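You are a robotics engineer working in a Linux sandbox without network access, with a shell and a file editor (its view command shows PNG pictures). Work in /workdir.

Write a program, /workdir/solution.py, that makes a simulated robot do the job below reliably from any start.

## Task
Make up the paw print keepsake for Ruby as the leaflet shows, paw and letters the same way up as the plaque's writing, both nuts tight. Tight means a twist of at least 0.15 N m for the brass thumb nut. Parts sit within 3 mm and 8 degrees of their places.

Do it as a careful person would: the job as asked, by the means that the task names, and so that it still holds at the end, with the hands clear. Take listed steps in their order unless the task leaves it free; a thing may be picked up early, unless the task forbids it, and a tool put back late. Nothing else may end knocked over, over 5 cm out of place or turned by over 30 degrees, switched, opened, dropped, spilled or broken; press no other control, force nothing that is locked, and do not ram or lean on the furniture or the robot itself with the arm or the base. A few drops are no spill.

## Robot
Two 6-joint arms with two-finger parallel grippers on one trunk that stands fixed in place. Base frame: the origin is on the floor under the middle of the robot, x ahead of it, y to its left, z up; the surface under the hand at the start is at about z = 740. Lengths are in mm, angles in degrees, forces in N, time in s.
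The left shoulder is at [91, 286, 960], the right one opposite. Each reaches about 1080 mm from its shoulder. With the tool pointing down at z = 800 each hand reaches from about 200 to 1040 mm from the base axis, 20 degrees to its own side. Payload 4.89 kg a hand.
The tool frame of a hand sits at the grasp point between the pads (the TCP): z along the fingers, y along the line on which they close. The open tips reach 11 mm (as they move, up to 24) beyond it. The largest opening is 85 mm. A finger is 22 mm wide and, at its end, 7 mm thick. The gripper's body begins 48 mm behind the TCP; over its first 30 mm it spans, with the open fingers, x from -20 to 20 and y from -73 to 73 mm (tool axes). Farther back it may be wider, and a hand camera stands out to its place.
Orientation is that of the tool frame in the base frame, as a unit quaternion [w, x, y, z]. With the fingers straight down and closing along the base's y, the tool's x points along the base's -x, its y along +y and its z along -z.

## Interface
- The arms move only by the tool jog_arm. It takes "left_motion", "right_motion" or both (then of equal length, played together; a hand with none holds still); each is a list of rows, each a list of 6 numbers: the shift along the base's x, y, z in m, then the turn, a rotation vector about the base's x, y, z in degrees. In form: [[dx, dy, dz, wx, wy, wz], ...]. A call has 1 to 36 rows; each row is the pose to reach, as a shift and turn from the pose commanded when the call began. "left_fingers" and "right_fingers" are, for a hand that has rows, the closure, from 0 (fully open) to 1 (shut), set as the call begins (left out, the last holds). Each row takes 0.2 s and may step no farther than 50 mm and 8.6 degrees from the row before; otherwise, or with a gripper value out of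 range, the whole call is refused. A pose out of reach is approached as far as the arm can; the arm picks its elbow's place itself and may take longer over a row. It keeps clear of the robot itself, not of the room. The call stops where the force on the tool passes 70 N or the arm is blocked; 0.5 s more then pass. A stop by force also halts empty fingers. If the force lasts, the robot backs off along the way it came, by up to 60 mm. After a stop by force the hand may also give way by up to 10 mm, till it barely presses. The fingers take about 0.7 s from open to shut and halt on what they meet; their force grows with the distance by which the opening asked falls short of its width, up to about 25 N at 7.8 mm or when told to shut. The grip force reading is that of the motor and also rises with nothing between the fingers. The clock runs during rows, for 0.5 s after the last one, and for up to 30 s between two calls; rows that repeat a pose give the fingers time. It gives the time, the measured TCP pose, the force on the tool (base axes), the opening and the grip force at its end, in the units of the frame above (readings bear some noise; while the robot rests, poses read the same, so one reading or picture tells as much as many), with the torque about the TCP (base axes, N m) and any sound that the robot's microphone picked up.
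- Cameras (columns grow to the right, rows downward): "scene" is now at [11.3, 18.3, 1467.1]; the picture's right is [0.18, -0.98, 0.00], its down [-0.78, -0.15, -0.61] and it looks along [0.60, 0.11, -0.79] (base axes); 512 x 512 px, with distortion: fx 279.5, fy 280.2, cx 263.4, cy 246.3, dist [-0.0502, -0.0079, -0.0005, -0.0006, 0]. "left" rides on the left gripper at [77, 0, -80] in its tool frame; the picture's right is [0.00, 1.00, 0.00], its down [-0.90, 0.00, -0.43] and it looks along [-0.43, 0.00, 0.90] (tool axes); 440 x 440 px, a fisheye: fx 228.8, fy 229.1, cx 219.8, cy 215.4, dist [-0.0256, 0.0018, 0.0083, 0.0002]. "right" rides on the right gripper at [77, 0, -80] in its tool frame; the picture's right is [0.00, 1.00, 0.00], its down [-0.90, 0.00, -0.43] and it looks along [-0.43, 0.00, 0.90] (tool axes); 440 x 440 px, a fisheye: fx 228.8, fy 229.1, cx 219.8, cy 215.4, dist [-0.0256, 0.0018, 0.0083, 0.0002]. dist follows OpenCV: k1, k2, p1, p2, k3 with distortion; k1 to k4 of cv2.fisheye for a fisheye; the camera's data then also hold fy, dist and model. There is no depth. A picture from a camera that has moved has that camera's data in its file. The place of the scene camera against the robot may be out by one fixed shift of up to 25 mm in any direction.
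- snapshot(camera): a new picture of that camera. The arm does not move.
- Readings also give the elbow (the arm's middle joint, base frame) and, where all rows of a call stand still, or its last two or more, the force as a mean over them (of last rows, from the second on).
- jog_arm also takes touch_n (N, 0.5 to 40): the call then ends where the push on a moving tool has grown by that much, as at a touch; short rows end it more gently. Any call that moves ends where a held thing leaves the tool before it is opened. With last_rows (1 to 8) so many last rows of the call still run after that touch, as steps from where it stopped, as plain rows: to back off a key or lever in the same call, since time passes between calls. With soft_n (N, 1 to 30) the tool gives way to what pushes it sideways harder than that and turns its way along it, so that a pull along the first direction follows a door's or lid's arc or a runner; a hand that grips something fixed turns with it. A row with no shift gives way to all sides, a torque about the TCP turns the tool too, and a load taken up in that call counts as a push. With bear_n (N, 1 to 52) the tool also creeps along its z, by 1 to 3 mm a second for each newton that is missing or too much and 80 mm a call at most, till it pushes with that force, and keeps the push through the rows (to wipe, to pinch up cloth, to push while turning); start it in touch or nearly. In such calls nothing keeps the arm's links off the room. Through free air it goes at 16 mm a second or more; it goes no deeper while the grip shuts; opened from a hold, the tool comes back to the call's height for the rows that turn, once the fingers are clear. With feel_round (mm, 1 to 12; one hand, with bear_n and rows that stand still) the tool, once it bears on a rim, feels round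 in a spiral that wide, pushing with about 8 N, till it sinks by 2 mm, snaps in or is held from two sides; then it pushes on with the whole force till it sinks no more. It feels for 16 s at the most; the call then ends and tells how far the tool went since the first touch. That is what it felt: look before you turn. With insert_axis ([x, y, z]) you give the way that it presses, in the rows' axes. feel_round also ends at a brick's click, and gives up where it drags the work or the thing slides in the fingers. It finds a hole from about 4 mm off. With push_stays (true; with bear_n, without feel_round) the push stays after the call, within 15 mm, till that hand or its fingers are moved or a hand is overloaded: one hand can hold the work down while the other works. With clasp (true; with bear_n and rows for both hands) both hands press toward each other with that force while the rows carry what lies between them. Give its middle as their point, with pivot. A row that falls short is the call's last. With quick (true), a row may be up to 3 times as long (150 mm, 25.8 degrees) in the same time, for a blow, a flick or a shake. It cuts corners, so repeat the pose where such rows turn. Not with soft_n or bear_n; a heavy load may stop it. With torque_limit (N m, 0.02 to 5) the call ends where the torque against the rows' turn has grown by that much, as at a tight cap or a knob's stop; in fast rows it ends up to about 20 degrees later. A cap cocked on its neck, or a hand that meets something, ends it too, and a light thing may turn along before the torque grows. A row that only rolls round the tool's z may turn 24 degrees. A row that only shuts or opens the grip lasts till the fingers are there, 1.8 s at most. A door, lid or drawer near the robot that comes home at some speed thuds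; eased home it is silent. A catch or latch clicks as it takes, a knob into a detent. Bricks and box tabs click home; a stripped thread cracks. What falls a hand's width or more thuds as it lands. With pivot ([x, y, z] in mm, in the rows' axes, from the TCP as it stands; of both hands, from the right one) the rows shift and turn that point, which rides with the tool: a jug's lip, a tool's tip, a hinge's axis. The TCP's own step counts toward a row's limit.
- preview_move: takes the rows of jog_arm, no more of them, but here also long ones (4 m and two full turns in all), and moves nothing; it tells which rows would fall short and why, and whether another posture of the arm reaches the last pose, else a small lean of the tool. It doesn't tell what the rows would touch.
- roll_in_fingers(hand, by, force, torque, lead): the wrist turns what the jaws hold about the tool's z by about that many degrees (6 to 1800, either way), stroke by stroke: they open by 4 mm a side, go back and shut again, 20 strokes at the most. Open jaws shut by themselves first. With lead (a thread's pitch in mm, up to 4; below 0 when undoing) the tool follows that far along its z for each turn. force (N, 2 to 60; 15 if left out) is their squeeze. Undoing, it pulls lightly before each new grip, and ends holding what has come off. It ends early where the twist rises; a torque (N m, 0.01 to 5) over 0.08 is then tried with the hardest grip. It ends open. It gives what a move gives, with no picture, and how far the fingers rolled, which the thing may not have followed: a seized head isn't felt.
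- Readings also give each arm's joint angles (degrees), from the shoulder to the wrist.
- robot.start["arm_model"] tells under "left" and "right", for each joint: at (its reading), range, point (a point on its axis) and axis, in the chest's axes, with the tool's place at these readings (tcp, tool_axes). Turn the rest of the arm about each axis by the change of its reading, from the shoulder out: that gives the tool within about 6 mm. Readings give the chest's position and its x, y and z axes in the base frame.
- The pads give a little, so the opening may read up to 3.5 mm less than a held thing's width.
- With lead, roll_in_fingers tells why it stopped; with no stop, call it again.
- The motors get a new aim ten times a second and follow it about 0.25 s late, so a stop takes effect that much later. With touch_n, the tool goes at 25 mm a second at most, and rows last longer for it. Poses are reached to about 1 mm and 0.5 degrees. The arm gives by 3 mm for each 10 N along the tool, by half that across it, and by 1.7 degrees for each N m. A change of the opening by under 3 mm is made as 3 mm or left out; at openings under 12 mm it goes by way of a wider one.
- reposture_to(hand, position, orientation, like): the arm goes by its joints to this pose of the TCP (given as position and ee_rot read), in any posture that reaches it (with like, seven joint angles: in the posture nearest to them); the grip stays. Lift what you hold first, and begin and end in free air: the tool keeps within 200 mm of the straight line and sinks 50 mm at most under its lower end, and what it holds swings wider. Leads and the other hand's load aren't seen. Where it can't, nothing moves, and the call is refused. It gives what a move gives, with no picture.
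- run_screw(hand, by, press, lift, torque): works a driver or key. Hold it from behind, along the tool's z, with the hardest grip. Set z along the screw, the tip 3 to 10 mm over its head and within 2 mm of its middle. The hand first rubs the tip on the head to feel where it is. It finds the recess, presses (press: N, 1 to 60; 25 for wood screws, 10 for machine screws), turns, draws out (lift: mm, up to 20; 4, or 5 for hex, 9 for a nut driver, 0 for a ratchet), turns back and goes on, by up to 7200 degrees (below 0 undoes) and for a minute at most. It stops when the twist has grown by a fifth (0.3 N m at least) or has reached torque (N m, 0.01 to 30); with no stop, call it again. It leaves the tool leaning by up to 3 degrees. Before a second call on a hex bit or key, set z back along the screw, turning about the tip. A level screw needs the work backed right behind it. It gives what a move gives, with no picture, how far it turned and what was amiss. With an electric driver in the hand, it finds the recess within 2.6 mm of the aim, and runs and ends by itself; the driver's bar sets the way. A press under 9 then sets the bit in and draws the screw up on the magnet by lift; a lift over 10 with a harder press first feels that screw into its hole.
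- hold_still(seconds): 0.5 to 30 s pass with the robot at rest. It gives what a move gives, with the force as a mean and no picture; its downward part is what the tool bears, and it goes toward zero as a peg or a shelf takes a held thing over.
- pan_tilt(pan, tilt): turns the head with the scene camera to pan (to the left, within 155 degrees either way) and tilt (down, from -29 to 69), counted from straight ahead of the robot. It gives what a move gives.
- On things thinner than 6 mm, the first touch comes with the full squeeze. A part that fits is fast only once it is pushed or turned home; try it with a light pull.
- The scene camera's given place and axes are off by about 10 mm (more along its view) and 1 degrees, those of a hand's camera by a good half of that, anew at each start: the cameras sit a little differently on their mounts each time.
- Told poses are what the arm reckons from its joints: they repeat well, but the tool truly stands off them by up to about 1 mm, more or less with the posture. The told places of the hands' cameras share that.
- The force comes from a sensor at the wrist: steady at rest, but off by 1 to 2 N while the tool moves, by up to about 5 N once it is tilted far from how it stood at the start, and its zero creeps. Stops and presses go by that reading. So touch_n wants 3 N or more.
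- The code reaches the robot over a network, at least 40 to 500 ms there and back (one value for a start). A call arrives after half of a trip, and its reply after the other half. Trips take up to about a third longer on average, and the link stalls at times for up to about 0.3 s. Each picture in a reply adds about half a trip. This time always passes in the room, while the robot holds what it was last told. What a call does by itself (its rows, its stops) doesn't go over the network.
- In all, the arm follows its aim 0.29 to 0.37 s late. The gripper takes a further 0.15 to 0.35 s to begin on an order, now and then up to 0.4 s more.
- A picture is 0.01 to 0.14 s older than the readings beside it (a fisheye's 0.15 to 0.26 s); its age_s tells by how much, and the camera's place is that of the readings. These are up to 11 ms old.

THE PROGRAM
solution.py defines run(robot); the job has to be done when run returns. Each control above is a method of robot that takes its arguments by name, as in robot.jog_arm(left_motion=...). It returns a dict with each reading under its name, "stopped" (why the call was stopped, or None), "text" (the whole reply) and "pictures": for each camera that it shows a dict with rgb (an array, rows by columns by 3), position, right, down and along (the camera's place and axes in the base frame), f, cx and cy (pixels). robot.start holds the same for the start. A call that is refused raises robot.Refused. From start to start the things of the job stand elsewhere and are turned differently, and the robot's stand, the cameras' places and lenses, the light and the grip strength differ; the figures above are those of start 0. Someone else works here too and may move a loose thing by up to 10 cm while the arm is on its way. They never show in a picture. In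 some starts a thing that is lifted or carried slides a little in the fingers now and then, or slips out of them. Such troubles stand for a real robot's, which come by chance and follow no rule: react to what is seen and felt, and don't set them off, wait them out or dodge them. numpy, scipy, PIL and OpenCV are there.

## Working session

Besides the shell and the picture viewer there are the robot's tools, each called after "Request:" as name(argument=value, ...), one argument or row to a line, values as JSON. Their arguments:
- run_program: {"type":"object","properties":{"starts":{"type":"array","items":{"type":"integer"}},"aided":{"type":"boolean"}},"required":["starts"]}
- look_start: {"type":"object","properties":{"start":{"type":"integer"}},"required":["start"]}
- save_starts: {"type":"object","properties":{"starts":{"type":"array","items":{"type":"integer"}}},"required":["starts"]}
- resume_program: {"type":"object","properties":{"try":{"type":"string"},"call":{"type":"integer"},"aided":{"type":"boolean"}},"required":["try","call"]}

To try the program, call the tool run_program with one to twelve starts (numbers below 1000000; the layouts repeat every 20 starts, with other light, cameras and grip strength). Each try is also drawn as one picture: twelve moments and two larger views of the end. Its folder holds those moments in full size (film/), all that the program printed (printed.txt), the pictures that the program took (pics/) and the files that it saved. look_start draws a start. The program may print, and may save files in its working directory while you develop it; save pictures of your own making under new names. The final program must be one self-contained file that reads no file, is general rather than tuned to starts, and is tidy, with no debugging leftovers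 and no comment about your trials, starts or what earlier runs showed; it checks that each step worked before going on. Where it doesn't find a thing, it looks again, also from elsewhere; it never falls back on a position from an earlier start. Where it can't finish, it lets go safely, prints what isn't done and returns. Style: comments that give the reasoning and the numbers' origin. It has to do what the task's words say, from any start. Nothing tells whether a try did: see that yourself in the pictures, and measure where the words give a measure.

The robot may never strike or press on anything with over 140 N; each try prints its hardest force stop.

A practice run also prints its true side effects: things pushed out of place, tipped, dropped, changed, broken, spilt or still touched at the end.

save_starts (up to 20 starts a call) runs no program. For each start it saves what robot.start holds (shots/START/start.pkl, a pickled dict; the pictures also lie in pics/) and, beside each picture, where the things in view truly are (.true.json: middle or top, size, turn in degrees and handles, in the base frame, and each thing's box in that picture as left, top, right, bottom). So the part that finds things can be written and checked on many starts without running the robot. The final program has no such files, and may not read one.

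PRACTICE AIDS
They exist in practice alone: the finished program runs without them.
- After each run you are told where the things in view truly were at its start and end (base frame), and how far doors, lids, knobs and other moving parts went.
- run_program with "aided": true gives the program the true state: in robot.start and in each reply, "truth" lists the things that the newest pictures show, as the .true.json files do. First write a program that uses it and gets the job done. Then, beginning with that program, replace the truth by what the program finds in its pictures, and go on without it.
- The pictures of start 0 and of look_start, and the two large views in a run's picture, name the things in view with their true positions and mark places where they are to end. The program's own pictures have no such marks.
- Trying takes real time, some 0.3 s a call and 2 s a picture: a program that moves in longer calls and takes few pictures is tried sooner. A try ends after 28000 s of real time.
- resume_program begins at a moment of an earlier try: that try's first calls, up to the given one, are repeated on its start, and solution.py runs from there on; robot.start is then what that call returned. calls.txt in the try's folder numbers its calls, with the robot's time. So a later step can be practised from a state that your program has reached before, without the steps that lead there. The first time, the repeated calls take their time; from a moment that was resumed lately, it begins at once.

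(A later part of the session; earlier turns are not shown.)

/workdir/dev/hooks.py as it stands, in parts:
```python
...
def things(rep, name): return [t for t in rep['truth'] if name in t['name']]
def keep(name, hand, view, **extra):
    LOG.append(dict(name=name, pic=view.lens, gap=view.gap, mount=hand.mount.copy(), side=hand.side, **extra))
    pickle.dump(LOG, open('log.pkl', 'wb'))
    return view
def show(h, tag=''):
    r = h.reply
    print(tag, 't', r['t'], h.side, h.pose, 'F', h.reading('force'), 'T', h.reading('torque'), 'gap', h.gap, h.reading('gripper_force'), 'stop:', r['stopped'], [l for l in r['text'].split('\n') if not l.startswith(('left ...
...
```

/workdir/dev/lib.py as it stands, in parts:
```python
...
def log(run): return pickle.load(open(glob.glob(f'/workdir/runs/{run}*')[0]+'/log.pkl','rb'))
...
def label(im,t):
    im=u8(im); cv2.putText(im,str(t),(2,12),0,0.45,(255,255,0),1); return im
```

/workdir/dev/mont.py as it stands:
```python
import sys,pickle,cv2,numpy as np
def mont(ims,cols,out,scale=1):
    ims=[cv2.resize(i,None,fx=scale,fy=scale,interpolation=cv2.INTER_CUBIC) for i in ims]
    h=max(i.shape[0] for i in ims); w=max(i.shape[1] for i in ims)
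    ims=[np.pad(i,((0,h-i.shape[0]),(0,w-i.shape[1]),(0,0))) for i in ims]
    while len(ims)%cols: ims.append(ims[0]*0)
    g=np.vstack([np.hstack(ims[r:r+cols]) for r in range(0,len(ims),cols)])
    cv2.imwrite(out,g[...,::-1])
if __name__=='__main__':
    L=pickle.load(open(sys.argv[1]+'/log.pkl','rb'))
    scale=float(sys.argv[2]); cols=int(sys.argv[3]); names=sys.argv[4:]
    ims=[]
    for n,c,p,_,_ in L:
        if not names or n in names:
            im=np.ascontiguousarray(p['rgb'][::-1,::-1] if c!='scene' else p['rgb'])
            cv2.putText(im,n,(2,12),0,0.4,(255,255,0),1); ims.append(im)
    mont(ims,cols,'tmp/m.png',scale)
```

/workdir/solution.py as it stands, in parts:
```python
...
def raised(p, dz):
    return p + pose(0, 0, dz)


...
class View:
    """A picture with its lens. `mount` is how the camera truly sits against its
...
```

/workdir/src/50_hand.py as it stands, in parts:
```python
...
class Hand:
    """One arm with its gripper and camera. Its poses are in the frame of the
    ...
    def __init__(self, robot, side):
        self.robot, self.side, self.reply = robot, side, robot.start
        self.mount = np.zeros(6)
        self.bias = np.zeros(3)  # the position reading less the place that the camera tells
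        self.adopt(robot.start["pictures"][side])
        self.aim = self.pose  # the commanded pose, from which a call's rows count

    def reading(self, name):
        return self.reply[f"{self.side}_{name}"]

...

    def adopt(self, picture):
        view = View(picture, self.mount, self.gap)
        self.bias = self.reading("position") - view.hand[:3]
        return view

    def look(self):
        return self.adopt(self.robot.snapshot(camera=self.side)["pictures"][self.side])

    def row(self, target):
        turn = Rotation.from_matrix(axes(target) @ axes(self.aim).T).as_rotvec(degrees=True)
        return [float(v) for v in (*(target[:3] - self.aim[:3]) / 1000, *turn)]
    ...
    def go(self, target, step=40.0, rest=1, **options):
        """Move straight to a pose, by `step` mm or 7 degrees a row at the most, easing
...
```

```bash
cd /workdir && cat dev/hooks.py dev/lib.py dev/e5.py && cat runs/006_start1/printed.txt | head -150
```

```text
import pickle, time
np.set_printoptions(precision=2, suppress=True, linewidth=200)
LOG = []
def things(rep, name): return [t for t in rep['truth'] if name in t['name']]
def keep(name, hand, view, **extra):
    LOG.append(dict(name=name, pic=view.lens, gap=view.gap, mount=hand.mount.copy(), side=hand.side, **extra))
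    pickle.dump(LOG, open('log.pkl', 'wb'))
    return view
def show(h, tag=''):
    r = h.reply
    print(tag, 't', r['t'], h.side, h.pose, 'F', h.reading('force'), 'T', h.reading('torque'), 'gap', h.gap, h.reading('gripper_force'), 'stop:', r['stopped'], [l for l in r['text'].split('\n') if not l.startswith(('left', 'right', 't:', 'chest', 'head', 'stopped'))])
def tpose(t): return pose(*t['centre'][:2], t['foot_top_z'][1], t['yaw'])
import glob, pickle, json, os, sys
for f in sorted(glob.glob('/workdir/src/*.py')): exec(compile(open(f).read(), f, 'exec'))
from mont import mont
np.set_printoptions(precision=2, suppress=True, linewidth=200)
def u8(a): return np.ascontiguousarray(np.clip(a,0,255).astype(np.uint8))
def log(run): return pickle.load(open(glob.glob(f'/workdir/runs/{run}*')[0]+'/log.pkl','rb'))
def V(e): return View(e['pic'],e['mount'],e['gap'])
def label(im,t):
    im=u8(im); cv2.putText(im,str(t),(2,12),0,0.45,(255,255,0),1); return im
def calib(h, at):
    views=[]
    c=at[:2]
    for dx,yaw,lean in ((-20,-90,0),(-20,0,0),(-40,0,20),(-20,90,0)):
        h.go(pose(c[0]+dx,c[1],860,yaw,lean),rest=2); views.append(keep('cal',h,h.look()))
    h.mount,at,q=calibrate(views,at,plaque_shape(POCKET_X)); print('cal',h.mount,at,q)
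    return at
def pick(h,part,p,yaw,clear,floor=744.,offset=0):
    p=p.copy(); p[2]=floor+part.height
    if not part.symmetry: p[3]=yaw
    free=(0,1,3) if part.symmetry else (0,1)
    h.go(pose(*h.aim[:2],840,*h.aim[3:])); 
    h.go(pose(*to_base(pose(*p[:3],yaw),[-offset,0,50]),yaw),rest=2); h.set_gap(min(85,part.width+20))
    v=keep('pre_'+part.key,h,h.look(),at=p); p,q=fit(v,part.shape,p,free,(8,4,2,1.5)); print('pre',p,q)
    g=p.copy(); g[3]=p[3]+180*round((yaw-p[3])/180); g[:3]=to_base(g,[-offset,0,-part.height+clear+tip_reach(part.width)])
    h.go(raised(g,12),step=20); h.settle(g,.3); h.set_gap(0); show(h,'grip')
    v=keep('grip_'+part.key,h,h.look(),at=p); a,q=fit(v,part.shape,p,free); print('gripped',a,q,'rel',compose(inverse(v.hand),a),'pre rel',compose(inverse(v.hand),p))
    held=compose(inverse(v.hand),a)
    h.go(pose(*h.aim[:2],840,h.aim[3]),step=25)
    v=keep('up_'+part.key,h,h.look(),at=compose(h.pose,held)); a,q=fit(v,part.shape,compose(v.hand,held),free); print('lifted',q,compose(inverse(v.hand),a))
    return held
def put(h,part,held,at,local,entry,depth,empty):
    free=(0,1,3) if part.symmetry else (0,1)
    def goal(at,held,dz):
        t=compose(at,pose(local,0,entry+part.height+dz))
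        if not part.symmetry: t[3]=h.aim[3]
        if part.symmetry==180: t[3]=t[3]+180*round((h.aim[3]+held[3]-t[3])/180)
        return compose(t,inverse(held))
    g=goal(at,held,6); h.go(pose(*g[:2],845,g[3])); h.go(g,step=20,rest=2)
    v=keep('hover_'+part.key,h,h.look(),at=compose(h.pose,held),plaque=at,empty=list(empty))
    at,q=fit(v,plaque_shape(empty),at); print('plaque',at,q,fit(v,plaque_shape(empty),at,(0,1,2,3))[0])
    a,q=fit(v,part.shape,compose(v.hand,held),free); print('hover',q,compose(inverse(v.hand),a))
    if part.key not in('nut','pane'): held=compose(inverse(v.hand),a)
    g=goal(at,held,1.5); h.settle(g); print('settled err',h.pose-g)
    v=keep('low_'+part.key,h,h.look(),at=compose(h.pose,held),plaque=at,empty=list(empty)); print('cam err',v.hand-g)
    s=goal(at,held,-depth)
    h.go(raised(h.aim,-depth-3.5),step=2,touch_n=4); show(h,'down'); print('   short by',(h.pose-s)[:3])
    if h.pose[2]-s[2]>2:
        keep('blocked_'+part.key,h,h.look(),at=compose(h.pose,held),plaque=at,empty=list(empty))
        h.play([h.aim]*2,bear_n=8,feel_round=3); show(h,'feel'); print('   short by',(h.pose-s)[:3])
    return at
def release(h,part):
    h.set_gap(min(85,part.width+14)); h.go(raised(h.aim,45),step=20); keep('after_'+part.key,h,h.look())
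def run(robot):
    L,R=Hand(robot,'left'),Hand(robot,'right')
    t=things(robot.start,'oak')[0]; at=tpose(t); at[2]=760
    at=calib(L,at)
    L.go(pose(*L.aim[:2],860,0))
    yaw=at[3] if abs(wrap(at[3]))<100 else wrap(at[3]+180)
    grip=compose(at,pose(19,30.3,0)); grip[3]=yaw
    L.go(raised(grip,70)); L.set_gap(45); L.go(raised(grip,30)); 
    L.go(raised(grip,19.5),step=3,touch_n=4); L.set_gap(0)
    rel=compose(inverse(at),L.aim)
    for goal in (pose(590,at[1],at[2],at[3]),pose(590,60,at[2],-90)):
        L.go(compose(goal,rel),step=20)
    L.set_gap(45); L.go(raised(L.aim,70)); L.set_gap(85)
    at=calib(L,goal); empty=list(POCKET_X)
    for name,part in (('paw',Paw()),('red',Block('R')),('yellow',Block('U')),('green',Block('B')),('blue',Block('Y'))):
        print('==',name)
        held=pick(L,part,tpose(things(robot.start,name)[0]),-90,8,at[2]-16)
        at=put(L,part,held,at,POCKET_X[part.key],0,6,empty); release(L,part); empty.remove(part.key)
        print(things(L.reply,name))
    L.go(pose(*L.aim[:2],900,0));L.go(pose(650,450,900,0))
    views=[]
    for dx,yaw,lean in ((-20,-90,0),(-20,0,0),(-40,0,20),(-20,90,0)):
        R.go(pose(at[0]+dx,at[1],860,yaw,lean),rest=2); views.append(keep('cal',R,R.look()))
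    R.mount,at,q=calibrate(views,pose(*at[:2],760,at[3]),plaque_shape(())); print('cal',R.mount,at,q)
    for t,x in zip(things(robot.start,'spacer'),STUD_X):
        print('== spacer'); part=Spacer()
        held=pick(R,part,tpose(t),90,4,at[2]-16)
        at=put(R,part,held,at,x,STUD_HEIGHT,STUD_HEIGHT,()); release(R,part)
    print('== pane'); part=Pane()
    held=pick(R,part,tpose(things(robot.start,'pane')[0]),90,-1,at[2]-6,30)
    at=put(R,part,held,at,0,STUD_HEIGHT,17,()); release(R,part); print(things(R.reply,'pane'))
    print('== nut'); part=Nut()
    held=pick(R,part,tpose(things(robot.start,'nut')[0]),90,2,at[2]-16)
    at=put(R,part,held,at,STUD_X[0],STUD_HEIGHT,1,())
cal [-3.7  -4.78  3.89 -0.27 -0.56  0.28] [825.46 102.55 760.48 -86.79   0.     0.  ] 0.9349593495934959
cal [-3.78 -4.88  4.05 -0.3  -0.43 -0.23] [590.2   59.52 760.52 -89.45   0.     0.  ] 0.9390243902439024
== paw
pre [905.1  420.73 761.52 -91.56   0.     0.  ] 0.7984496124031008
grip t 75.6 left [904.99 420.13 772.27 -91.46   0.16   0.  ] F [0.0, -0.4, 0.3] T [0.05, 0.01, -0.01] gap 56.0 22.4 stop: None []
gripped [905.44 420.62 761.52 -91.36   0.     0.  ] 0.671875 rel [ -0.62   0.45 -10.67   0.02  -0.07  -0.02] pre rel [ -0.72   0.11 -10.67  -0.18  -0.07  -0.02]
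lifted 0.6875 [ -0.58   0.44 -10.67  -0.08  -0.07  -0.02]
plaque [591.26  59.26 760.52 -89.38   0.     0.  ] 0.7706422018348624 [591.25  59.16 760.37 -89.39   0.     0.  ]
hover 0.6796875 [ -0.61   0.46 -10.67  -0.61  -0.07  -0.01]
settled err [ 0.43 -0.24  0.62 -0.01 -0.22  0.47]
cam err [ 0.38 -0.47  0.98  0.01 -0.31  0.44]
down t 91.5 left [590.48 124.28 786.27 -88.78  -0.24   0.41] F [0.3, 1.0, 0.5] T [-0.1, 0.05, 0.02] gap 56.0 22.0 stop: stopped in row 5 (left hand): the force on the tool changed by as much as was asked; the commanded pose now lies on the row's line, as far along as the tool got []
   short by [ 0.38 -0.37  4.08]
feel t 109.4 left [590.88 127.49 780.06 -89.84   0.16  -0.  ] F [-2.6, -1.1, 6.1] T [0.08, -0.09, 0.12] gap 56.0 22.2 stop: None ['the left tool went since the first touch: [0.3, 3.1, -1.1]']
   short by [ 0.78  2.84 -2.13]
[{'name': 'paw cast', 'centre': [591.0, 127.0, 761.0], 'size': [56.0, 56.0, 17.0], 'yaw': -88.0, 'tilt': 0, 'foot_top_z': [753.0, 770.0]}]
== red
pre [790.07 319.39 763.52 -81.48   0.     0.  ] 1.0
grip t 126.7 left [790.03 319.52 777.1  -81.56   0.16  -0.01] F [-0.1, -0.3, -0.3] T [0.04, -0.02, -0.02] gap 24.1 21.3 stop: None []
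gripped [791.   319.12 763.52 -81.09   0.     0.  ] 1.0 rel [  0.28   0.54 -13.78   0.44  -0.07   0.02] pre rel [ -0.13  -0.35 -13.78   0.06  -0.07   0.02]
lifted 1.0 [  0.26   0.55 -13.78   0.54  -0.07   0.02]
plaque [589.37  60.57 760.52 -91.54   0.     0.  ] 0.8870967741935484 [589.34  60.65 760.21 -91.57   0.     0.  ]
hover 1.0 [  0.25   0.52 -13.78   0.4   -0.07   0.02]
settled err [ 0.63 -0.88 -0.76  0.    0.49  0.11]
cam err [ 0.37 -0.72 -0.71  0.12  0.36  0.1 ]
down t 142.8 left [589.65  72.33 786.19 -91.95   0.57   0.09] F [0.1, 0.0, 3.6] T [0.04, 0.09, 0.01] gap 24.1 22.1 stop: None []
   short by [ 0.47 -0.52 -1.11]
[{'name': 'red letter block', 'centre': [590.0, 72.0, 762.0], 'size': [24.0, 24.0, 19.0], 'yaw': -92.0, 'tilt': 0, 'foot_top_z': [753.0, 772.0]}]
== yellow
pre [795.31 441.67 763.52 -94.96   0.     0.  ] 1.0
grip t 160.1 left [795.46 441.74 777.46 -94.78   0.16   0.01] F [0.8, 0.0, 0.8] T [-0.04, 0.09, 0.0] gap 24.1 21.7 stop: None []
gripped [795.87 440.92 763.52 -94.06   0.     0.  ] 1.0 rel [  0.38   0.49 -14.     0.66  -0.01   0.04] pre rel [ -0.31  -0.13 -14.    -0.25  -0.01   0.04]
lifted 1.0 [  0.39   0.46 -14.     0.31  -0.01   0.04]
plaque [589.24  60.47 760.52 -91.55   0.     0.  ] 0.8521739130434782 [589.23  60.13 760.24 -91.56   0.     0.  ]
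hover 1.0 [  0.38   0.49 -14.     0.59  -0.01   0.04]
settled err [-0.01 -0.74  0.08  0.19  0.07 -0.21]
cam err [ 0.12 -0.89  0.05  0.14 -0.03 -0.2 ]
down t 176.9 left [588.69  40.79 786.27 -92.43  -0.     0.16] F [0.0, 0.2, 2.1] T [-0.05, -0.04, 0.02] gap 24.1 21.8 stop: None []
   short by [ 0.42 -1.09 -1.25]
[{'name': 'yellow letter block', 'centre': [589.0, 41.0, 762.0], 'size': [24.0, 24.0, 19.0], 'yaw': -92.0, 'tilt': 0, 'foot_top_z': [753.0, 772.0]}]
== green
pre [900.03 321.23 763.52 -99.47   0.     0.  ] 1.0
grip t 197.5 left [899.83 320.96 777.06 -99.08  -0.16  -0.01] F [0.0, -0.5, 0.0] T [0.04, -0.02, 0.01] gap 24.1 21.3 stop: None []
gripped [900.23 320.4  763.52 -98.     0.     0.  ] 1.0 rel [  0.38   0.59 -13.55   1.06   0.25   0.01] pre rel [ -0.42   0.26 -13.55  -0.4    0.25   0.01]
lifted 1.0 [  0.37   0.59 -13.55   1.07   0.25   0.01]
plaque [589.1   60.48 760.52 -91.56   0.     0.  ] 0.9363636363636364 [589.1   60.34 760.33 -91.57   0.     0.  ]
hover 1.0 [  0.37   0.57 -13.55   0.97   0.25   0.01]
settled err [-0.61  0.34  0.12  0.27 -0.01  0.41]
cam err [-0.7  -0.1  -0.06  0.42 -0.05  0.46]
down t 214.4 left [587.19  10.14 786.01 -92.27  -0.25   0.4 ] F [-0.5, -0.2, 2.5] T [0.01, -0.02, 0.02] gap 24.1 21.6 stop: None []
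   short by [ 0.   -0.7  -1.06]
[{'name': 'green letter block', 'centre': [588.0, 11.0, 762.0], 'size': [24.0, 24.0, 19.0], 'yaw': -92.0, 'tilt': 0, 'foot_top_z': [753.0, 772.0]}]
== blue
pre [819.96 379.23 763.52 -84.42   0.     0.  ] 1.0
grip t 234.9 left [819.79 379.19 777.03 -84.32  -0.09  -0.24] F [0.1, 0.4, 0.2] T [-0.08, 0.0, -0.02] gap 24.1 21.9 stop: None []
gripped [820.45 379.2  763.52 -84.66   0.     0.  ] 1.0 rel [  0.39   0.54 -13.75  -0.38   0.17   0.17] pre rel [  0.31   0.06 -13.75  -0.15   0.17   0.17]
lifted 1.0 [  0.29   0.54 -13.75  -0.24   0.17   0.17]
plaque [588.78  61.3  760.52 -91.56   0.     0.  ] 0.9215686274509803 [588.78  61.05 760.1  -91.57   0.     0.  ]
hover 1.0 [  0.27   0.54 -13.75  -0.26   0.17   0.17]
settled err [ 0.25  0.17 -0.49  0.16 -0.15  0.01]
cam err [ 0.44  0.08  0.11  0.3  -0.22  0.  ]
down t 251.1 left [586.43 -20.14 791.98 -91.13  -0.32  -0.17] F [-0.3, 0.0, -0.1] T [-0.02, -0.05, -0.01] gap 24.1 22.0 stop: stopped in row 6 (left hand): the force on the tool changed by as much as was asked; the commanded pose now lies on the row's line, as far along as the tool got []
   short by [ 0.34 -0.72  4.71]
feel t 268.9 left [589.19 -19.43 784.87 -91.95  -0.32  -0.17] F [-0.4, 3.9, 8.1] T [-0.04, 0.16, 0.07] gap 24.1 22.0 stop: None ['the left tool went since the first touch: [3.0, 0.1, -1.4]']
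   short by [ 3.09 -0.   -2.4 ]
[{'name': 'blue letter block', 'centre': [590.0, -19.0, 762.0], 'size': [24.0, 24.0, 19.0], 'yaw': -92.0, 'tilt': 0, 'foot_top_z': [753.0, 772.0]}]
cal [-3.86 -0.57 13.57 -0.05  0.47 -0.32] [590.73  62.75 759.02 -91.     0.     0.  ] 0.9222222222222223
== spacer
pre [ 797.94 -150.34  759.02   90.      0.      0.  ] 1.0
grip t 312.5 right [ 797.81 -150.11  772.8    89.84    0.32    0.  ] F [-0.2, -0.2, 0.1] T [0.04, -0.03, 0.01] gap 16.0 21.8 stop: None []
gripped [ 797.73 -150.24  759.02   90.      0.      0.  ] 1.0 rel [ -0.04   0.26 -13.58   0.08  -0.37  -0.02] pre rel [ -0.14   0.05 -13.57   0.08  -0.37  -0.02]
lifted 0.9482758620689655 [ -0.09   0.27 -13.57   0.08  -0.37  -0.02]
plaque [591.02  62.48 759.02 -91.01   0.     0.  ] 0.967391304347826 [591.02  62.48 759.02 -91.01   0.     0.  ]
hover 0.896551724137931 [ -0.07   0.32 -13.57   0.08  -0.37  -0.02]
settled err [-0.27 -0.34 -0.01  0.01 -0.04 -0.02]
cam err [-0.08 -0.34  0.09  0.09 -0.01  0.01]
down t 330.6 right [593.48 177.31 788.79  89.84   0.32   0.  ] F [0.0, -0.1, 1.0] T [0.03, -0.03, 0.01] gap 16.0 21.8 stop: stopped in row 21 (right hand): the force on the tool changed by as much as was asked; the commanded pose now lies on the row's line, as far along as the tool got []
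   short by [0.12 0.36 0.19]
== spacer
pre [ 800.26 -210.39  759.02   90.      0.      0.  ] 1.0
grip t 351.3 right [ 800.44 -209.68  771.1    89.84   -0.16   -0.  ] F [0.0, 0.2, 0.4] T [-0.02, -0.01, 0.02] gap 16.0 21.8 stop: None []
gripped [ 800.21 -210.01  759.02   90.      0.      0.  ] 1.0 rel [ -0.35   0.24 -12.24   0.07   0.1    0.04] pre rel [ -0.73   0.19 -12.24   0.07   0.1    0.04]
lifted 0.9310344827586207 [ -0.4    0.25 -12.24   0.07   0.1    0.04]
plaque [590.37  62.52 759.02 -91.05   0.     0.  ] 1.0 [590.36  62.56 759.09 -91.04   0.     0.  ]
hover 0.9482758620689655 [ -0.36   0.29 -12.24   0.07   0.1    0.04]
settled err [ 0.11 -0.    0.27 -0.02 -0.14 -0.05]
cam err [ 0.11  0.14  0.1   0.08  0.   -0.03]
down t 361.1 right [588.67 -51.24 808.46  89.84  -0.16  -0.  ] F [-0.1, 0.2, 1.5] T [-0.02, -0.02, 0.0] gap 16.0 21.7 stop: stopped in row 10 (right hand): the force on the tool changed by as much as was asked; the commanded pose now lies on the row's line, as far along as the tool got []
   short by [ 0.11  0.34 21.2 ]
feel t 365.8 right [588.15 -50.86 786.54  89.84  -0.08  -0.24] F [0.0, 0.4, 2.2] T [-0.03, -0.03, 0.01] gap 16.0 22.1 stop: stopped in row 2 (right hand): it sank and bears again, or is held from two sides; the commanded pose is now the measured one ['the right tool went since the first touch: [-0.3, 0.3, -22.1]']
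   short by [-0.41  0.71 -0.72]
== pane
pre [ 908.42 -241.07  761.02  -87.43    0.      0.  ] 0.7659574468085106
grip t 387.3 right [ 909.83 -270.69  771.21   92.43   -0.16    0.33] F [0.0, 0.7, 0.7] T [-0.14, -0.02, 0.01] gap 58.0 22.0 stop: None []
gripped [ 908.42 -241.15  761.02  -87.48    0.      0.  ] 0.5675675675675675 rel [ 29.51   0.08 -10.54 179.91  -0.08   0.23] pre rel [ 29.59   0.07 -10.54 179.97  -0.08   0.23]
lifted 0.7545454545454545 [ 29.52   0.2  -10.54 179.91  -0.08   0.23]
plaque [590.93  62.39 759.02 -90.95   0.     0.  ] 0.9262295081967213 [590.92  62.37 758.94 -90.94   0.     0.  ]
hover 0.9009009009009009 [  29.48    0.51  -10.54 -179.92   -0.08    0.23]
settled err [-0.25 -0.2  -0.3  -0.11 -0.09  0.09]
cam err [-0.47 -0.37 -0.37 -0.07  0.02  0.06]
down t 405.6 right [590.24  32.32 793.63  89.03  -0.16   0.32] F [-0.6, 0.8, 1.6] T [-0.27, -0.04, -0.02] gap 58.0 21.6 stop: stopped in row 14 (right hand): the force on the tool changed by as much as was asked; the commanded pose now lies on the row's line, as far along as the tool got []
   short by [-0.37 -0.57  0.03]
[{'name': 'acrylic pane', 'centre': [591.0, 62.0, 780.0], 'size': [256.0, 58.0, 8.0], 'yaw': -91.0, 'tilt': 0, 'foot_top_z': [776.0, 784.0]}]
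== nut
pre [ 803.14 -273.74  753.52   90.      0.      0.  ] 0.8833333333333333
grip t 421.2 right [ 803.16 -273.62  769.77   90.      0.16    0.  ] F [-0.4, 0.5, 0.9] T [-0.09, -0.05, 0.03] gap 26.9 21.9 stop: None []
gripped [ 802.93 -273.3   753.52   90.      0.      0.  ] 0.7037037037037037 rel [  0.15   0.18 -16.04  -0.09  -0.27  -0.04] pre rel [ -0.29  -0.03 -16.04  -0.09  -0.27  -0.04]
lifted 0.5818181818181818 [  0.62   0.43 -16.05  -0.09  -0.27  -0.04]
plaque [591.18  62.81 759.02 -90.94   0.     0.  ] 0.9120879120879121 [591.17  62.83 758.96 -90.94   0.     0.  ]
hover 0.6140350877192983 [ -0.14   0.46 -16.04  -0.09  -0.27  -0.04]
settled err [-0.14  0.    0.19 -0.19 -0.11 -0.04]
cam err [ 0.15  0.38 -0.02 -0.08 -0.02  0.01]
down t 432.6 right [593.5  177.65 815.34  90.     0.16   0.16] F [-0.8, 0.0, -1.5] T [-0.1, -0.02, 0.01] gap 26.9 22.0 stop: None []
   short by [ 0.25  0.58 -2.22]
```

```bash
cd /workdir && sed -n 1,5p runs/006_start1/calls.txt | cut -c1-400; sed -n 95,135p runs/006_start1/calls.txt | cut -c1-300; ls runs/006_start1 runs/006_start1/film; tail -30 runs/006_start1/printed.txt | cut -c1-200 | tail -3
```

```text
1 4.1 s jog_arm
2 4.1 s snapshot
3 8.2 s jog_arm
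4 8.3 s snapshot
5 10.4 s jog_arm
95 160.1 s snapshot
96 162.0 s jog_arm
97 162.1 s snapshot
98 165.8 s jog_arm
99 167.9 s jog_arm
100 168.0 s snapshot
101 169.2 s jog_arm
102 170.2 s jog_arm
103 171.3 s jog_arm
104 172.4 s jog_arm
105 173.5 s jog_arm
106 174.5 s jog_arm
107 174.6 s snapshot
108 176.9 s jog_arm
109 178.6 s jog_arm
110 180.4 s jog_arm
111 180.5 s snapshot
112 181.6 s jog_arm
113 185.3 s jog_arm
114 186.8 s jog_arm
115 186.8 s snapshot
116 188.6 s jog_arm
117 190.2 s jog_arm
118 191.3 s jog_arm
119 192.4 s jog_arm
120 193.4 s jog_arm
121 194.5 s jog_arm
122 195.6 s jog_arm
123 197.5 s jog_arm
124 197.5 s snapshot
125 199.5 s jog_arm
126 199.5 s snapshot
127 203.4 s jog_arm
128 205.5 s jog_arm
129 205.5 s snapshot
130 206.7 s jog_arm
131 207.7 s jog_arm
132 208.8 s jog_arm
133 209.9 s jog_arm
134 210.9 s jog_arm
135 212.0 s jog_arm
runs/006_start1:
calls.txt
film
film.png
log.pkl
pics
printed.txt
solution.py

runs/006_start1/film:
00_0s.png
01_28s.png
02_48s.png
03_72s.png
04_89s.png
05_132s.png
06_156s.png
07_196s.png
08_230s.png
09_300s.png
10_353s.png
11_433s.png
cam err [ 0.15  0.38 -0.02 -0.08 -0.02  0.01]
down t 432.6 right [593.5  177.65 815.34  90.     0.16   0.16] F [-0.8, 0.0, -1.5] T [-0.1, -0.02, 0.01] gap 26.9 22.0 stop: None []
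   short by [ 0.25  0.58 -2.22]
```

```bash
cd /workdir && python3 - <<'E'
import re
s=open('src/50_hand.py').read()
s=s.replace('''        self.adopt(robot.start["pictures"][side])
''','''        self.look()
''').replace('''    def adopt(self, picture):
        view = View(picture, self.mount, self.gap)
        self.bias = self.reading("position") - view.hand[:3]
        return view

    def look(self):
        return self.adopt(self.robot.snapshot(camera=self.side)["pictures"][self.side])
''','''    def look(self):
        view = View(self.robot.snapshot(camera=self.side)["pictures"][self.side], self.mount, self.gap)
        self.bias = self.reading("position") - view.hand[:3]
        return view
''')
open('src/50_hand.py','w').write(s)
E
cat > dev/e6.py <<'E'
def run(robot):
    R=Hand(robot,'right'); R.mount=np.array([-3.86,-0.57,13.57,-0.05,0.47,-0.32])
    show(R,'start'); keep('n0',R,R.look())
    s=robot.snapshot(camera='right'); print(list(s.keys())); print(s['text'])
    R.go(raised(R.aim,-12),step=1.5,touch_n=4); show(R,'down'); keep('n1',R,R.look())
    for i in range(5):
        R.reply=robot.roll_in_fingers(hand='right',by=720,force=15,torque=0.2,lead=1.0); R.aim=R.pose
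        show(R,'roll'); print({k:v for k,v in R.reply.items() if k not in('text','truth','pictures') and not k.startswith(('left','right'))})
        keep('n2',R,R.look()); r=robot.snapshot(camera='right'); print(things(r,'nut'),things(r,'oak'))
    R.go(raised(R.aim,60)); keep('n3',R,R.look())
E
cat src/*.py dev/hooks.py dev/e6.py > solution.py
```

```text
(no output)
```

Request:
resume_program(
  try="006",
  call=281,
  aided=true,
)

```text
refused: try: one of 002_start0, 003_start1, 004_start13, 005_start1, 006_start1
```

Request:
resume_program(
  try="006_start1",
  call=281,
  aided=true,
)

```text
start 1: the program ran to its end; ended at 619 s after 22 calls; force stops 0; side effects: none; picture: runs/007_start1/film.png
truly, at the start (base frame, mm): oak plaque middle [826.0, 102.0, 767.0], turned -87.0 degrees; paw cast middle [905.0, 420.0, 752.0], turned -90.0 degrees; red letter block middle [790.0, 320.0, 753.0], turned -82.0 degrees; yellow letter block middle [795.0, 442.0, 753.0], turned -96.0 degrees; green letter block middle [900.0, 322.0, 753.0], turned -100.0 degrees; blue letter block middle [820.0, 380.0, 753.0], turned -85.0 degrees; acrylic pane middle [909.0, -241.0, 758.0], turned -88.0 degrees; spacer sleeve middle [799.0, -151.0, 752.0], turned -88.0 degrees; spacer sleeve middle [801.0, -211.0, 752.0], turned -88.0 degrees; brass thumb nut middle [804.0, -276.0, 751.0], turned -88.0 degrees; brass thumb nut middle [806.0, -337.0, 751.0], turned -88.0 degrees; keepsake parts tray middle [847.0, -244.0, 747.0], turned -88.0 degrees; keepsake parts tray middle [850.0, 380.0, 746.0], turned -90.0 degrees
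truly, at the end (base frame, mm): oak plaque middle [573.0, 64.0, 767.0], turned -100.0 degrees; paw cast middle [584.0, 129.0, 761.0], turned -96.0 degrees; red letter block middle [575.0, 75.0, 762.0], turned -100.0 degrees; yellow letter block middle [570.0, 45.0, 762.0], turned -100.0 degrees; green letter block middle [564.0, 15.0, 762.0], turned -100.0 degrees; blue letter block middle [559.0, -16.0, 762.0], turned -101.0 degrees; acrylic pane middle [573.0, 63.0, 780.0], turned -100.0 degrees; spacer sleeve middle [593.0, 176.0, 768.0], turned -97.0 degrees; spacer sleeve middle [553.0, -49.0, 768.0], turned -96.0 degrees; brass thumb nut middle [593.0, 176.0, 791.0], turned -103.0 degrees; brass thumb nut middle [806.0, -337.0, 751.0], turned -88.0 degrees; keepsake parts tray middle [850.0, 380.0, 746.0], turned -90.0 degrees; teal t-shirt middle [684.0, 696.0, 786.0], its own corners (two of the hem, then the upper outer ends) [[641.0, 597.0, 742.0], [660.0, 630.0, 741.0], [724.0, 599.0, 770.0], [710.0, 600.0, 744.0]], the middle of its top edge [706.0, 755.0, 819.0], 13% lying open
ap 40.3 0.0 stop: None ['fingers rolled: 720.0', 'strokes: 5']
{'stopped': None, 't': 582.6, 'chest position': [0.0, -0.1, 959.9], 'chest axes': [[1.0, 0.0, 0.0], [0.0, 1.0, 0.0], [0.0, 0.0, 1.0]], 'head pan, tilt': [4.4, 44.5], 'fingers rolled': 720.0, 'strokes': 5}
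[{'name': 'brass thumb nut', 'centre': [593.0, 176.0, 791.0], 'size': [27.0, 27.0, 14.0], 'yaw': -75.0, 'tilt': 0, 'foot_top_z': [784.0, 798.0]}, {'name': 'brass thumb nut', 'centre': [806.0, -337.0, 751.0], 'size': [27.0, 27.0, 14.0], 'yaw': -88.0, 'tilt': 0, 'foot_top_z': [744.0, 758.0]}] [{'name': 'oak plaque', 'centre': [591.0, 62.0, 767.0], 'size': [270.0, 96.0, 53.0], 'yaw': -91.0, 'tilt': 0, 'foot_top_z': [740.0, 793.0]}]
roll t 604.6 right [593.17 176.27 810.42  67.57   0.32  -0.35] F [0.0, -0.3, 0.7] T [0.03, 0.0, 0.01] gap 39.5 0.2 stop: the twist at the wrist rose to the torque asked for ['fingers rolled: 19.0', 'strokes: 2']
{'stopped': 'the twist at the wrist rose to the torque asked for', 't': 604.6, 'chest position': [0.0, -0.1, 959.9], 'chest axes': [[1.0, 0.0, 0.0], [0.0, 1.0, 0.0], [0.0, 0.0, 1.0]], 'head pan, tilt': [4.4, 44.5], 'fingers rolled': 19.0, 'strokes': 2}
[{'name': 'brass thumb nut', 'centre': [593.0, 176.0, 791.0], 'size': [27.0, 27.0, 14.0], 'yaw': -99.0, 'tilt': 0, 'foot_top_z': [784.0, 798.0]}, {'name': 'brass thumb nut', 'centre': [806.0, -337.0, 751.0], 'size': [27.0, 27.0, 14.0], 'yaw': -88.0, 'tilt': 0, 'foot_top_z': [744.0, 758.0]}] [{'name': 'oak plaque', 'centre': [585.0, 62.0, 767.0], 'size': [270.0, 96.0, 53.0], 'yaw': -94.0, 'tilt': 0, 'foot_top_z': [740.0, 793.0]}]
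roll t 617.5 right [592.72 176.64 810.55  62.77   0.29  -0.18] F [-0.2, 0.5, 0.2] T [-0.07, -0.03, 0.01] gap 39.5 0.0 stop: the twist at the wrist rose to the torque asked for ['fingers rolled: 1.0', 'strokes: 2']
{'stopped': 'the twist at the wrist rose to the torque asked for', 't': 617.5, 'chest position': [0.0, -0.1, 959.9], 'chest axes': [[1.0, 0.0, 0.0], [0.0, 1.0, 0.0], [0.0, 0.0, 1.0]], 'head pan, tilt': [4.4, 44.5], 'fingers rolled': 1.0, 'strokes': 2}
[{'name': 'brass thumb nut', 'centre': [593.0, 176.0, 791.0], 'size': [27.0, 27.0, 14.0], 'yaw': -103.0, 'tilt': 0, 'foot_top_z': [784.0, 798.0]}, {'name': 'brass thumb nut', 'centre': [806.0, -337.0, 751.0], 'size': [27.0, 27.0, 14.0], 'yaw': -88.0, 'tilt': 0, 'foot_top_z': [744.0, 758.0]}] [{'name': 'oak plaque', 'centre': [573.0, 64.0, 767.0], 'size': [270.0, 96.0, 53.0], 'yaw': -100.0, 'tilt': 0, 'foot_top_z': [740.0, 793.0]}]
```

```bash
cd /workdir && cut -c1-420 runs/007_start1/printed.txt
```

```text
start t 432.6 right [593.2  177.31 815.5   90.     0.24   0.08] F [-0.8, 0.0, -1.5] T [-0.1, -0.02, 0.01] gap 26.9 21.7 stop: None []
['stopped', 'text', 'taken', 'truth', 'pictures']
taken
down t 434.2 right [593.2  177.31 815.5   90.     0.24   0.08] F [-0.5, 0.2, 0.6] T [-0.07, -0.02, 0.01] gap 26.9 21.8 stop: stopped in row 4 (right hand): the force on the tool changed by as much as was asked; the commanded pose now lies on the row's line, as far along as the tool got []
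roll t 477.3 right [592.33 175.83 814.22 -89.84   0.     0.65] F [0.2, 0.5, 0.8] T [-0.08, 0.03, 0.01] gap 41.2 0.1 stop: None ['fingers rolled: 720.0', 'strokes: 5']
{'stopped': None, 't': 477.3, 'chest position': [0.0, -0.1, 959.9], 'chest axes': [[1.0, 0.0, 0.0], [0.0, 1.0, 0.0], [0.0, 0.0, 1.0]], 'head pan, tilt': [4.4, 44.5], 'fingers rolled': 720.0, 'strokes': 5}
[{'name': 'brass thumb nut', 'centre': [593.0, 177.0, 795.0], 'size': [27.0, 27.0, 14.0], 'yaw': -85.0, 'tilt': 0, 'foot_top_z': [788.0, 802.0]}, {'name': 'brass thumb nut', 'centre': [806.0, -337.0, 751.0], 'size': [27.0, 27.0, 14.0], 'yaw': -88.0, 'tilt': 0, 'foot_top_z': [744.0, 758.0]}] [{'name': 'oak plaque', 'centre': [591.0, 63.0, 767.0], 'size': [270.0, 96.0, 53.0], 'yaw': -91.0, 'tilt': 0, 'foot_top_z': [740
roll t 529.8 right [592.73 175.82 812.2  -89.84   0.24   0.4 ] F [0.5, 0.3, 0.1] T [-0.02, 0.06, 0.02] gap 40.9 0.1 stop: None ['fingers rolled: 720.0', 'strokes: 5']
{'stopped': None, 't': 529.8, 'chest position': [0.0, -0.1, 959.9], 'chest axes': [[1.0, 0.0, 0.0], [0.0, 1.0, 0.0], [0.0, 0.0, 1.0]], 'head pan, tilt': [4.4, 44.5], 'fingers rolled': 720.0, 'strokes': 5}
[{'name': 'brass thumb nut', 'centre': [593.0, 176.0, 793.0], 'size': [27.0, 27.0, 14.0], 'yaw': -83.0, 'tilt': 0, 'foot_top_z': [786.0, 800.0]}, {'name': 'brass thumb nut', 'centre': [806.0, -337.0, 751.0], 'size': [27.0, 27.0, 14.0], 'yaw': -88.0, 'tilt': 0, 'foot_top_z': [744.0, 758.0]}] [{'name': 'oak plaque', 'centre': [591.0, 62.0, 767.0], 'size': [270.0, 96.0, 53.0], 'yaw': -91.0, 'tilt': 0, 'foot_top_z': [740
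roll t 582.6 right [592.77 176.   810.6  -89.84   0.16  -0.  ] F [0.0, -0.2, 0.5] T [0.03, 0.01, 0.01] gap 40.3 0.0 stop: None ['fingers rolled: 720.0', 'strokes: 5']
{'stopped': None, 't': 582.6, 'chest position': [0.0, -0.1, 959.9], 'chest axes': [[1.0, 0.0, 0.0], [0.0, 1.0, 0.0], [0.0, 0.0, 1.0]], 'head pan, tilt': [4.4, 44.5], 'fingers rolled': 720.0, 'strokes': 5}
[{'name': 'brass thumb nut', 'centre': [593.0, 176.0, 791.0], 'size': [27.0, 27.0, 14.0], 'yaw': -75.0, 'tilt': 0, 'foot_top_z': [784.0, 798.0]}, {'name': 'brass thumb nut', 'centre': [806.0, -337.0, 751.0], 'size': [27.0, 27.0, 14.0], 'yaw': -88.0, 'tilt': 0, 'foot_top_z': [744.0, 758.0]}] [{'name': 'oak plaque', 'centre': [591.0, 62.0, 767.0], 'size': [270.0, 96.0, 53.0], 'yaw': -91.0, 'tilt': 0, 'foot_top_z': [740
roll t 604.6 right [593.17 176.27 810.42  67.57   0.32  -0.35] F [0.0, -0.3, 0.7] T [0.03, 0.0, 0.01] gap 39.5 0.2 stop: the twist at the wrist rose to the torque asked for ['fingers rolled: 19.0', 'strokes: 2']
{'stopped': 'the twist at the wrist rose to the torque asked for', 't': 604.6, 'chest position': [0.0, -0.1, 959.9], 'chest axes': [[1.0, 0.0, 0.0], [0.0, 1.0, 0.0], [0.0, 0.0, 1.0]], 'head pan, tilt': [4.4, 44.5], 'fingers rolled': 19.0, 'strokes': 2}
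[{'name': 'brass thumb nut', 'centre': [593.0, 176.0, 791.0], 'size': [27.0, 27.0, 14.0], 'yaw': -99.0, 'tilt': 0, 'foot_top_z': [784.0, 798.0]}, {'name': 'brass thumb nut', 'centre': [806.0, -337.0, 751.0], 'size': [27.0, 27.0, 14.0], 'yaw': -88.0, 'tilt': 0, 'foot_top_z': [744.0, 758.0]}] [{'name': 'oak plaque', 'centre': [585.0, 62.0, 767.0], 'size': [270.0, 96.0, 53.0], 'yaw': -94.0, 'tilt': 0, 'foot_top_z': [740
roll t 617.5 right [592.72 176.64 810.55  62.77   0.29  -0.18] F [-0.2, 0.5, 0.2] T [-0.07, -0.03, 0.01] gap 39.5 0.0 stop: the twist at the wrist rose to the torque asked for ['fingers rolled: 1.0', 'strokes: 2']
{'stopped': 'the twist at the wrist rose to the torque asked for', 't': 617.5, 'chest position': [0.0, -0.1, 959.9], 'chest axes': [[1.0, 0.0, 0.0], [0.0, 1.0, 0.0], [0.0, 0.0, 1.0]], 'head pan, tilt': [4.4, 44.5], 'fingers rolled': 1.0, 'strokes': 2}
[{'name': 'brass thumb nut', 'centre': [593.0, 176.0, 791.0], 'size': [27.0, 27.0, 14.0], 'yaw': -103.0, 'tilt': 0, 'foot_top_z': [784.0, 798.0]}, {'name': 'brass thumb nut', 'centre': [806.0, -337.0, 751.0], 'size': [27.0, 27.0, 14.0], 'yaw': -88.0, 'tilt': 0, 'foot_top_z': [744.0, 758.0]}] [{'name': 'oak plaque', 'centre': [573.0, 64.0, 767.0], 'size': [270.0, 96.0, 53.0], 'yaw': -100.0, 'tilt': 0, 'foot_top_z': [7
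```

View /workdir/runs/007_start1/film.png

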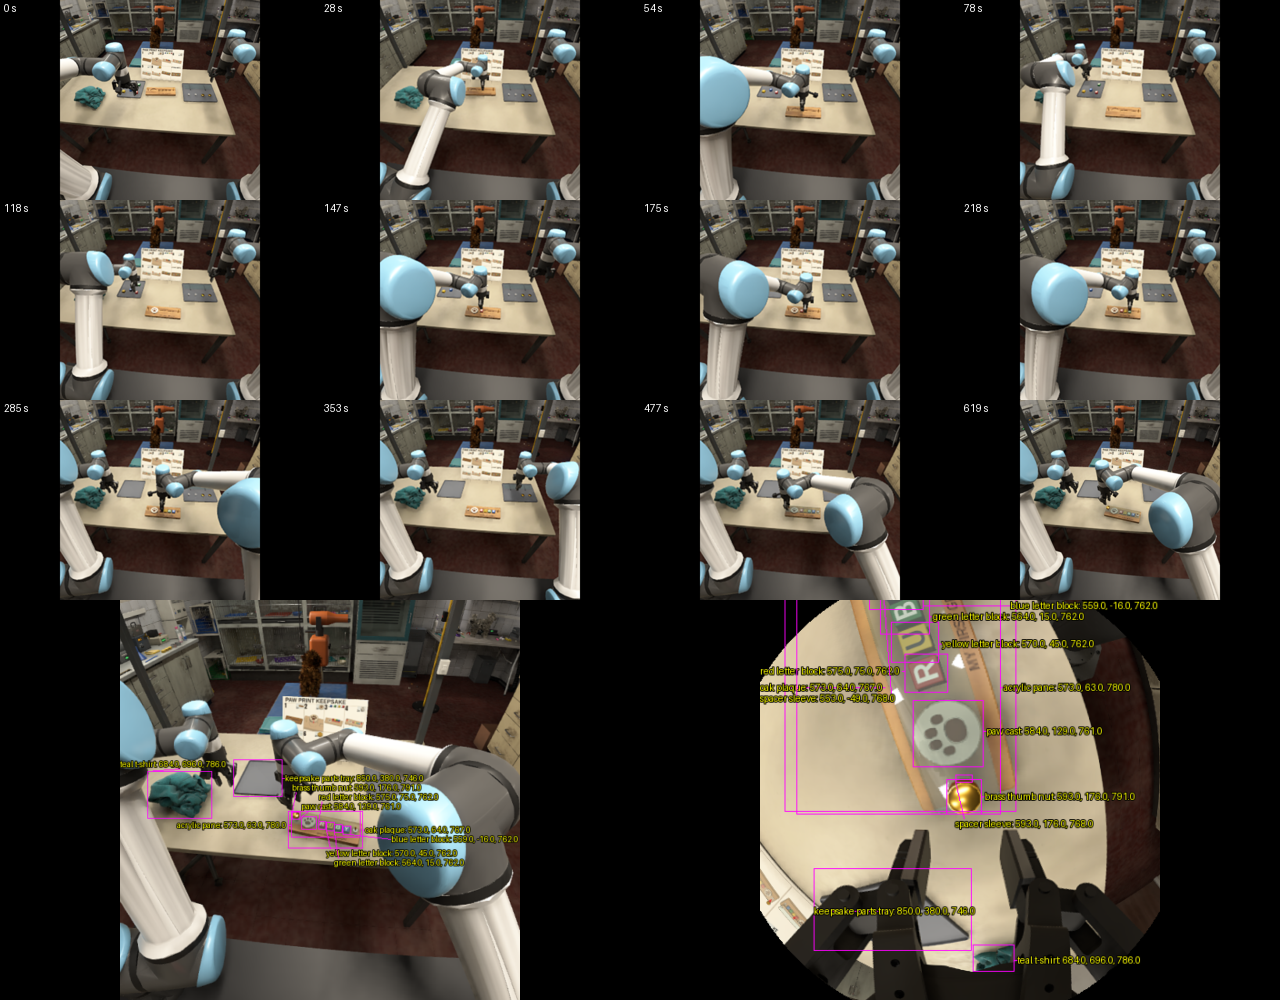

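```bash
cd /workdir && tail -24 runs/007_start1/calls.txt; cat > dev/t11.py <<'E'
from lib import *
L=log('006')
print([e['name'] for e in L])
ims=[label(e['pic']['rgb'],e['name']) for e in L if e['name'].endswith(('pane','nut'))]
print(len(ims))
rows=[np.hstack((ims+[ims[0]*0]*4)[i:i+4]) for i in range(0,len(ims),4)]
cv2.imwrite('tmp/a.png',np.vstack(rows)[...,::-1])
E
python3 dev/t11.py
```

```text
280 430.6 s snapshot
281 432.6 s jog_arm
282 432.6 s snapshot
283 432.7 s snapshot
284 432.8 s snapshot
285 434.2 s jog_arm
286 434.3 s snapshot
287 477.3 s roll_in_fingers
288 477.3 s snapshot
289 477.4 s snapshot
290 529.8 s roll_in_fingers
291 529.8 s snapshot
292 529.9 s snapshot
293 582.6 s roll_in_fingers
294 582.6 s snapshot
295 582.7 s snapshot
296 604.6 s roll_in_fingers
297 604.6 s snapshot
298 604.7 s snapshot
299 617.5 s roll_in_fingers
300 617.6 s snapshot
301 617.7 s snapshot
302 619.4 s jog_arm
303 619.4 s snapshot
['cal', 'cal', 'cal', 'cal', 'cal', 'cal', 'cal', 'cal', 'pre_paw', 'grip_paw', 'up_paw', 'hover_paw', 'low_paw', 'blocked_paw', 'after_paw', 'pre_R', 'grip_R', 'up_R', 'hover_R', 'low_R', 'after_R', 'pre_U', 'grip_U', 'up_U', 'hover_U', 'low_U', 'after_U', 'pre_B', 'grip_B', 'up_B', 'hover_B', 'low_B', 'after_B', 'pre_Y', 'grip_Y', 'up_Y', 'hover_Y', 'low_Y', 'blocked_Y', 'after_Y', 'cal', 'cal', 'cal', 'cal', 'pre_spacer', 'grip_spacer', 'up_spacer', 'hover_spacer', 'low_spacer', 'after_spacer', 'pre_spacer', 'grip_spacer', 'up_spacer', 'hover_spacer', 'low_spacer', 'blocked_spacer', 'after_spacer', 'pre_pane', 'grip_pane', 'up_pane', 'hover_pane', 'low_pane', 'after_pane', 'pre_nut', 'grip_nut', 'up_nut', 'hover_nut', 'low_nut']
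11
```

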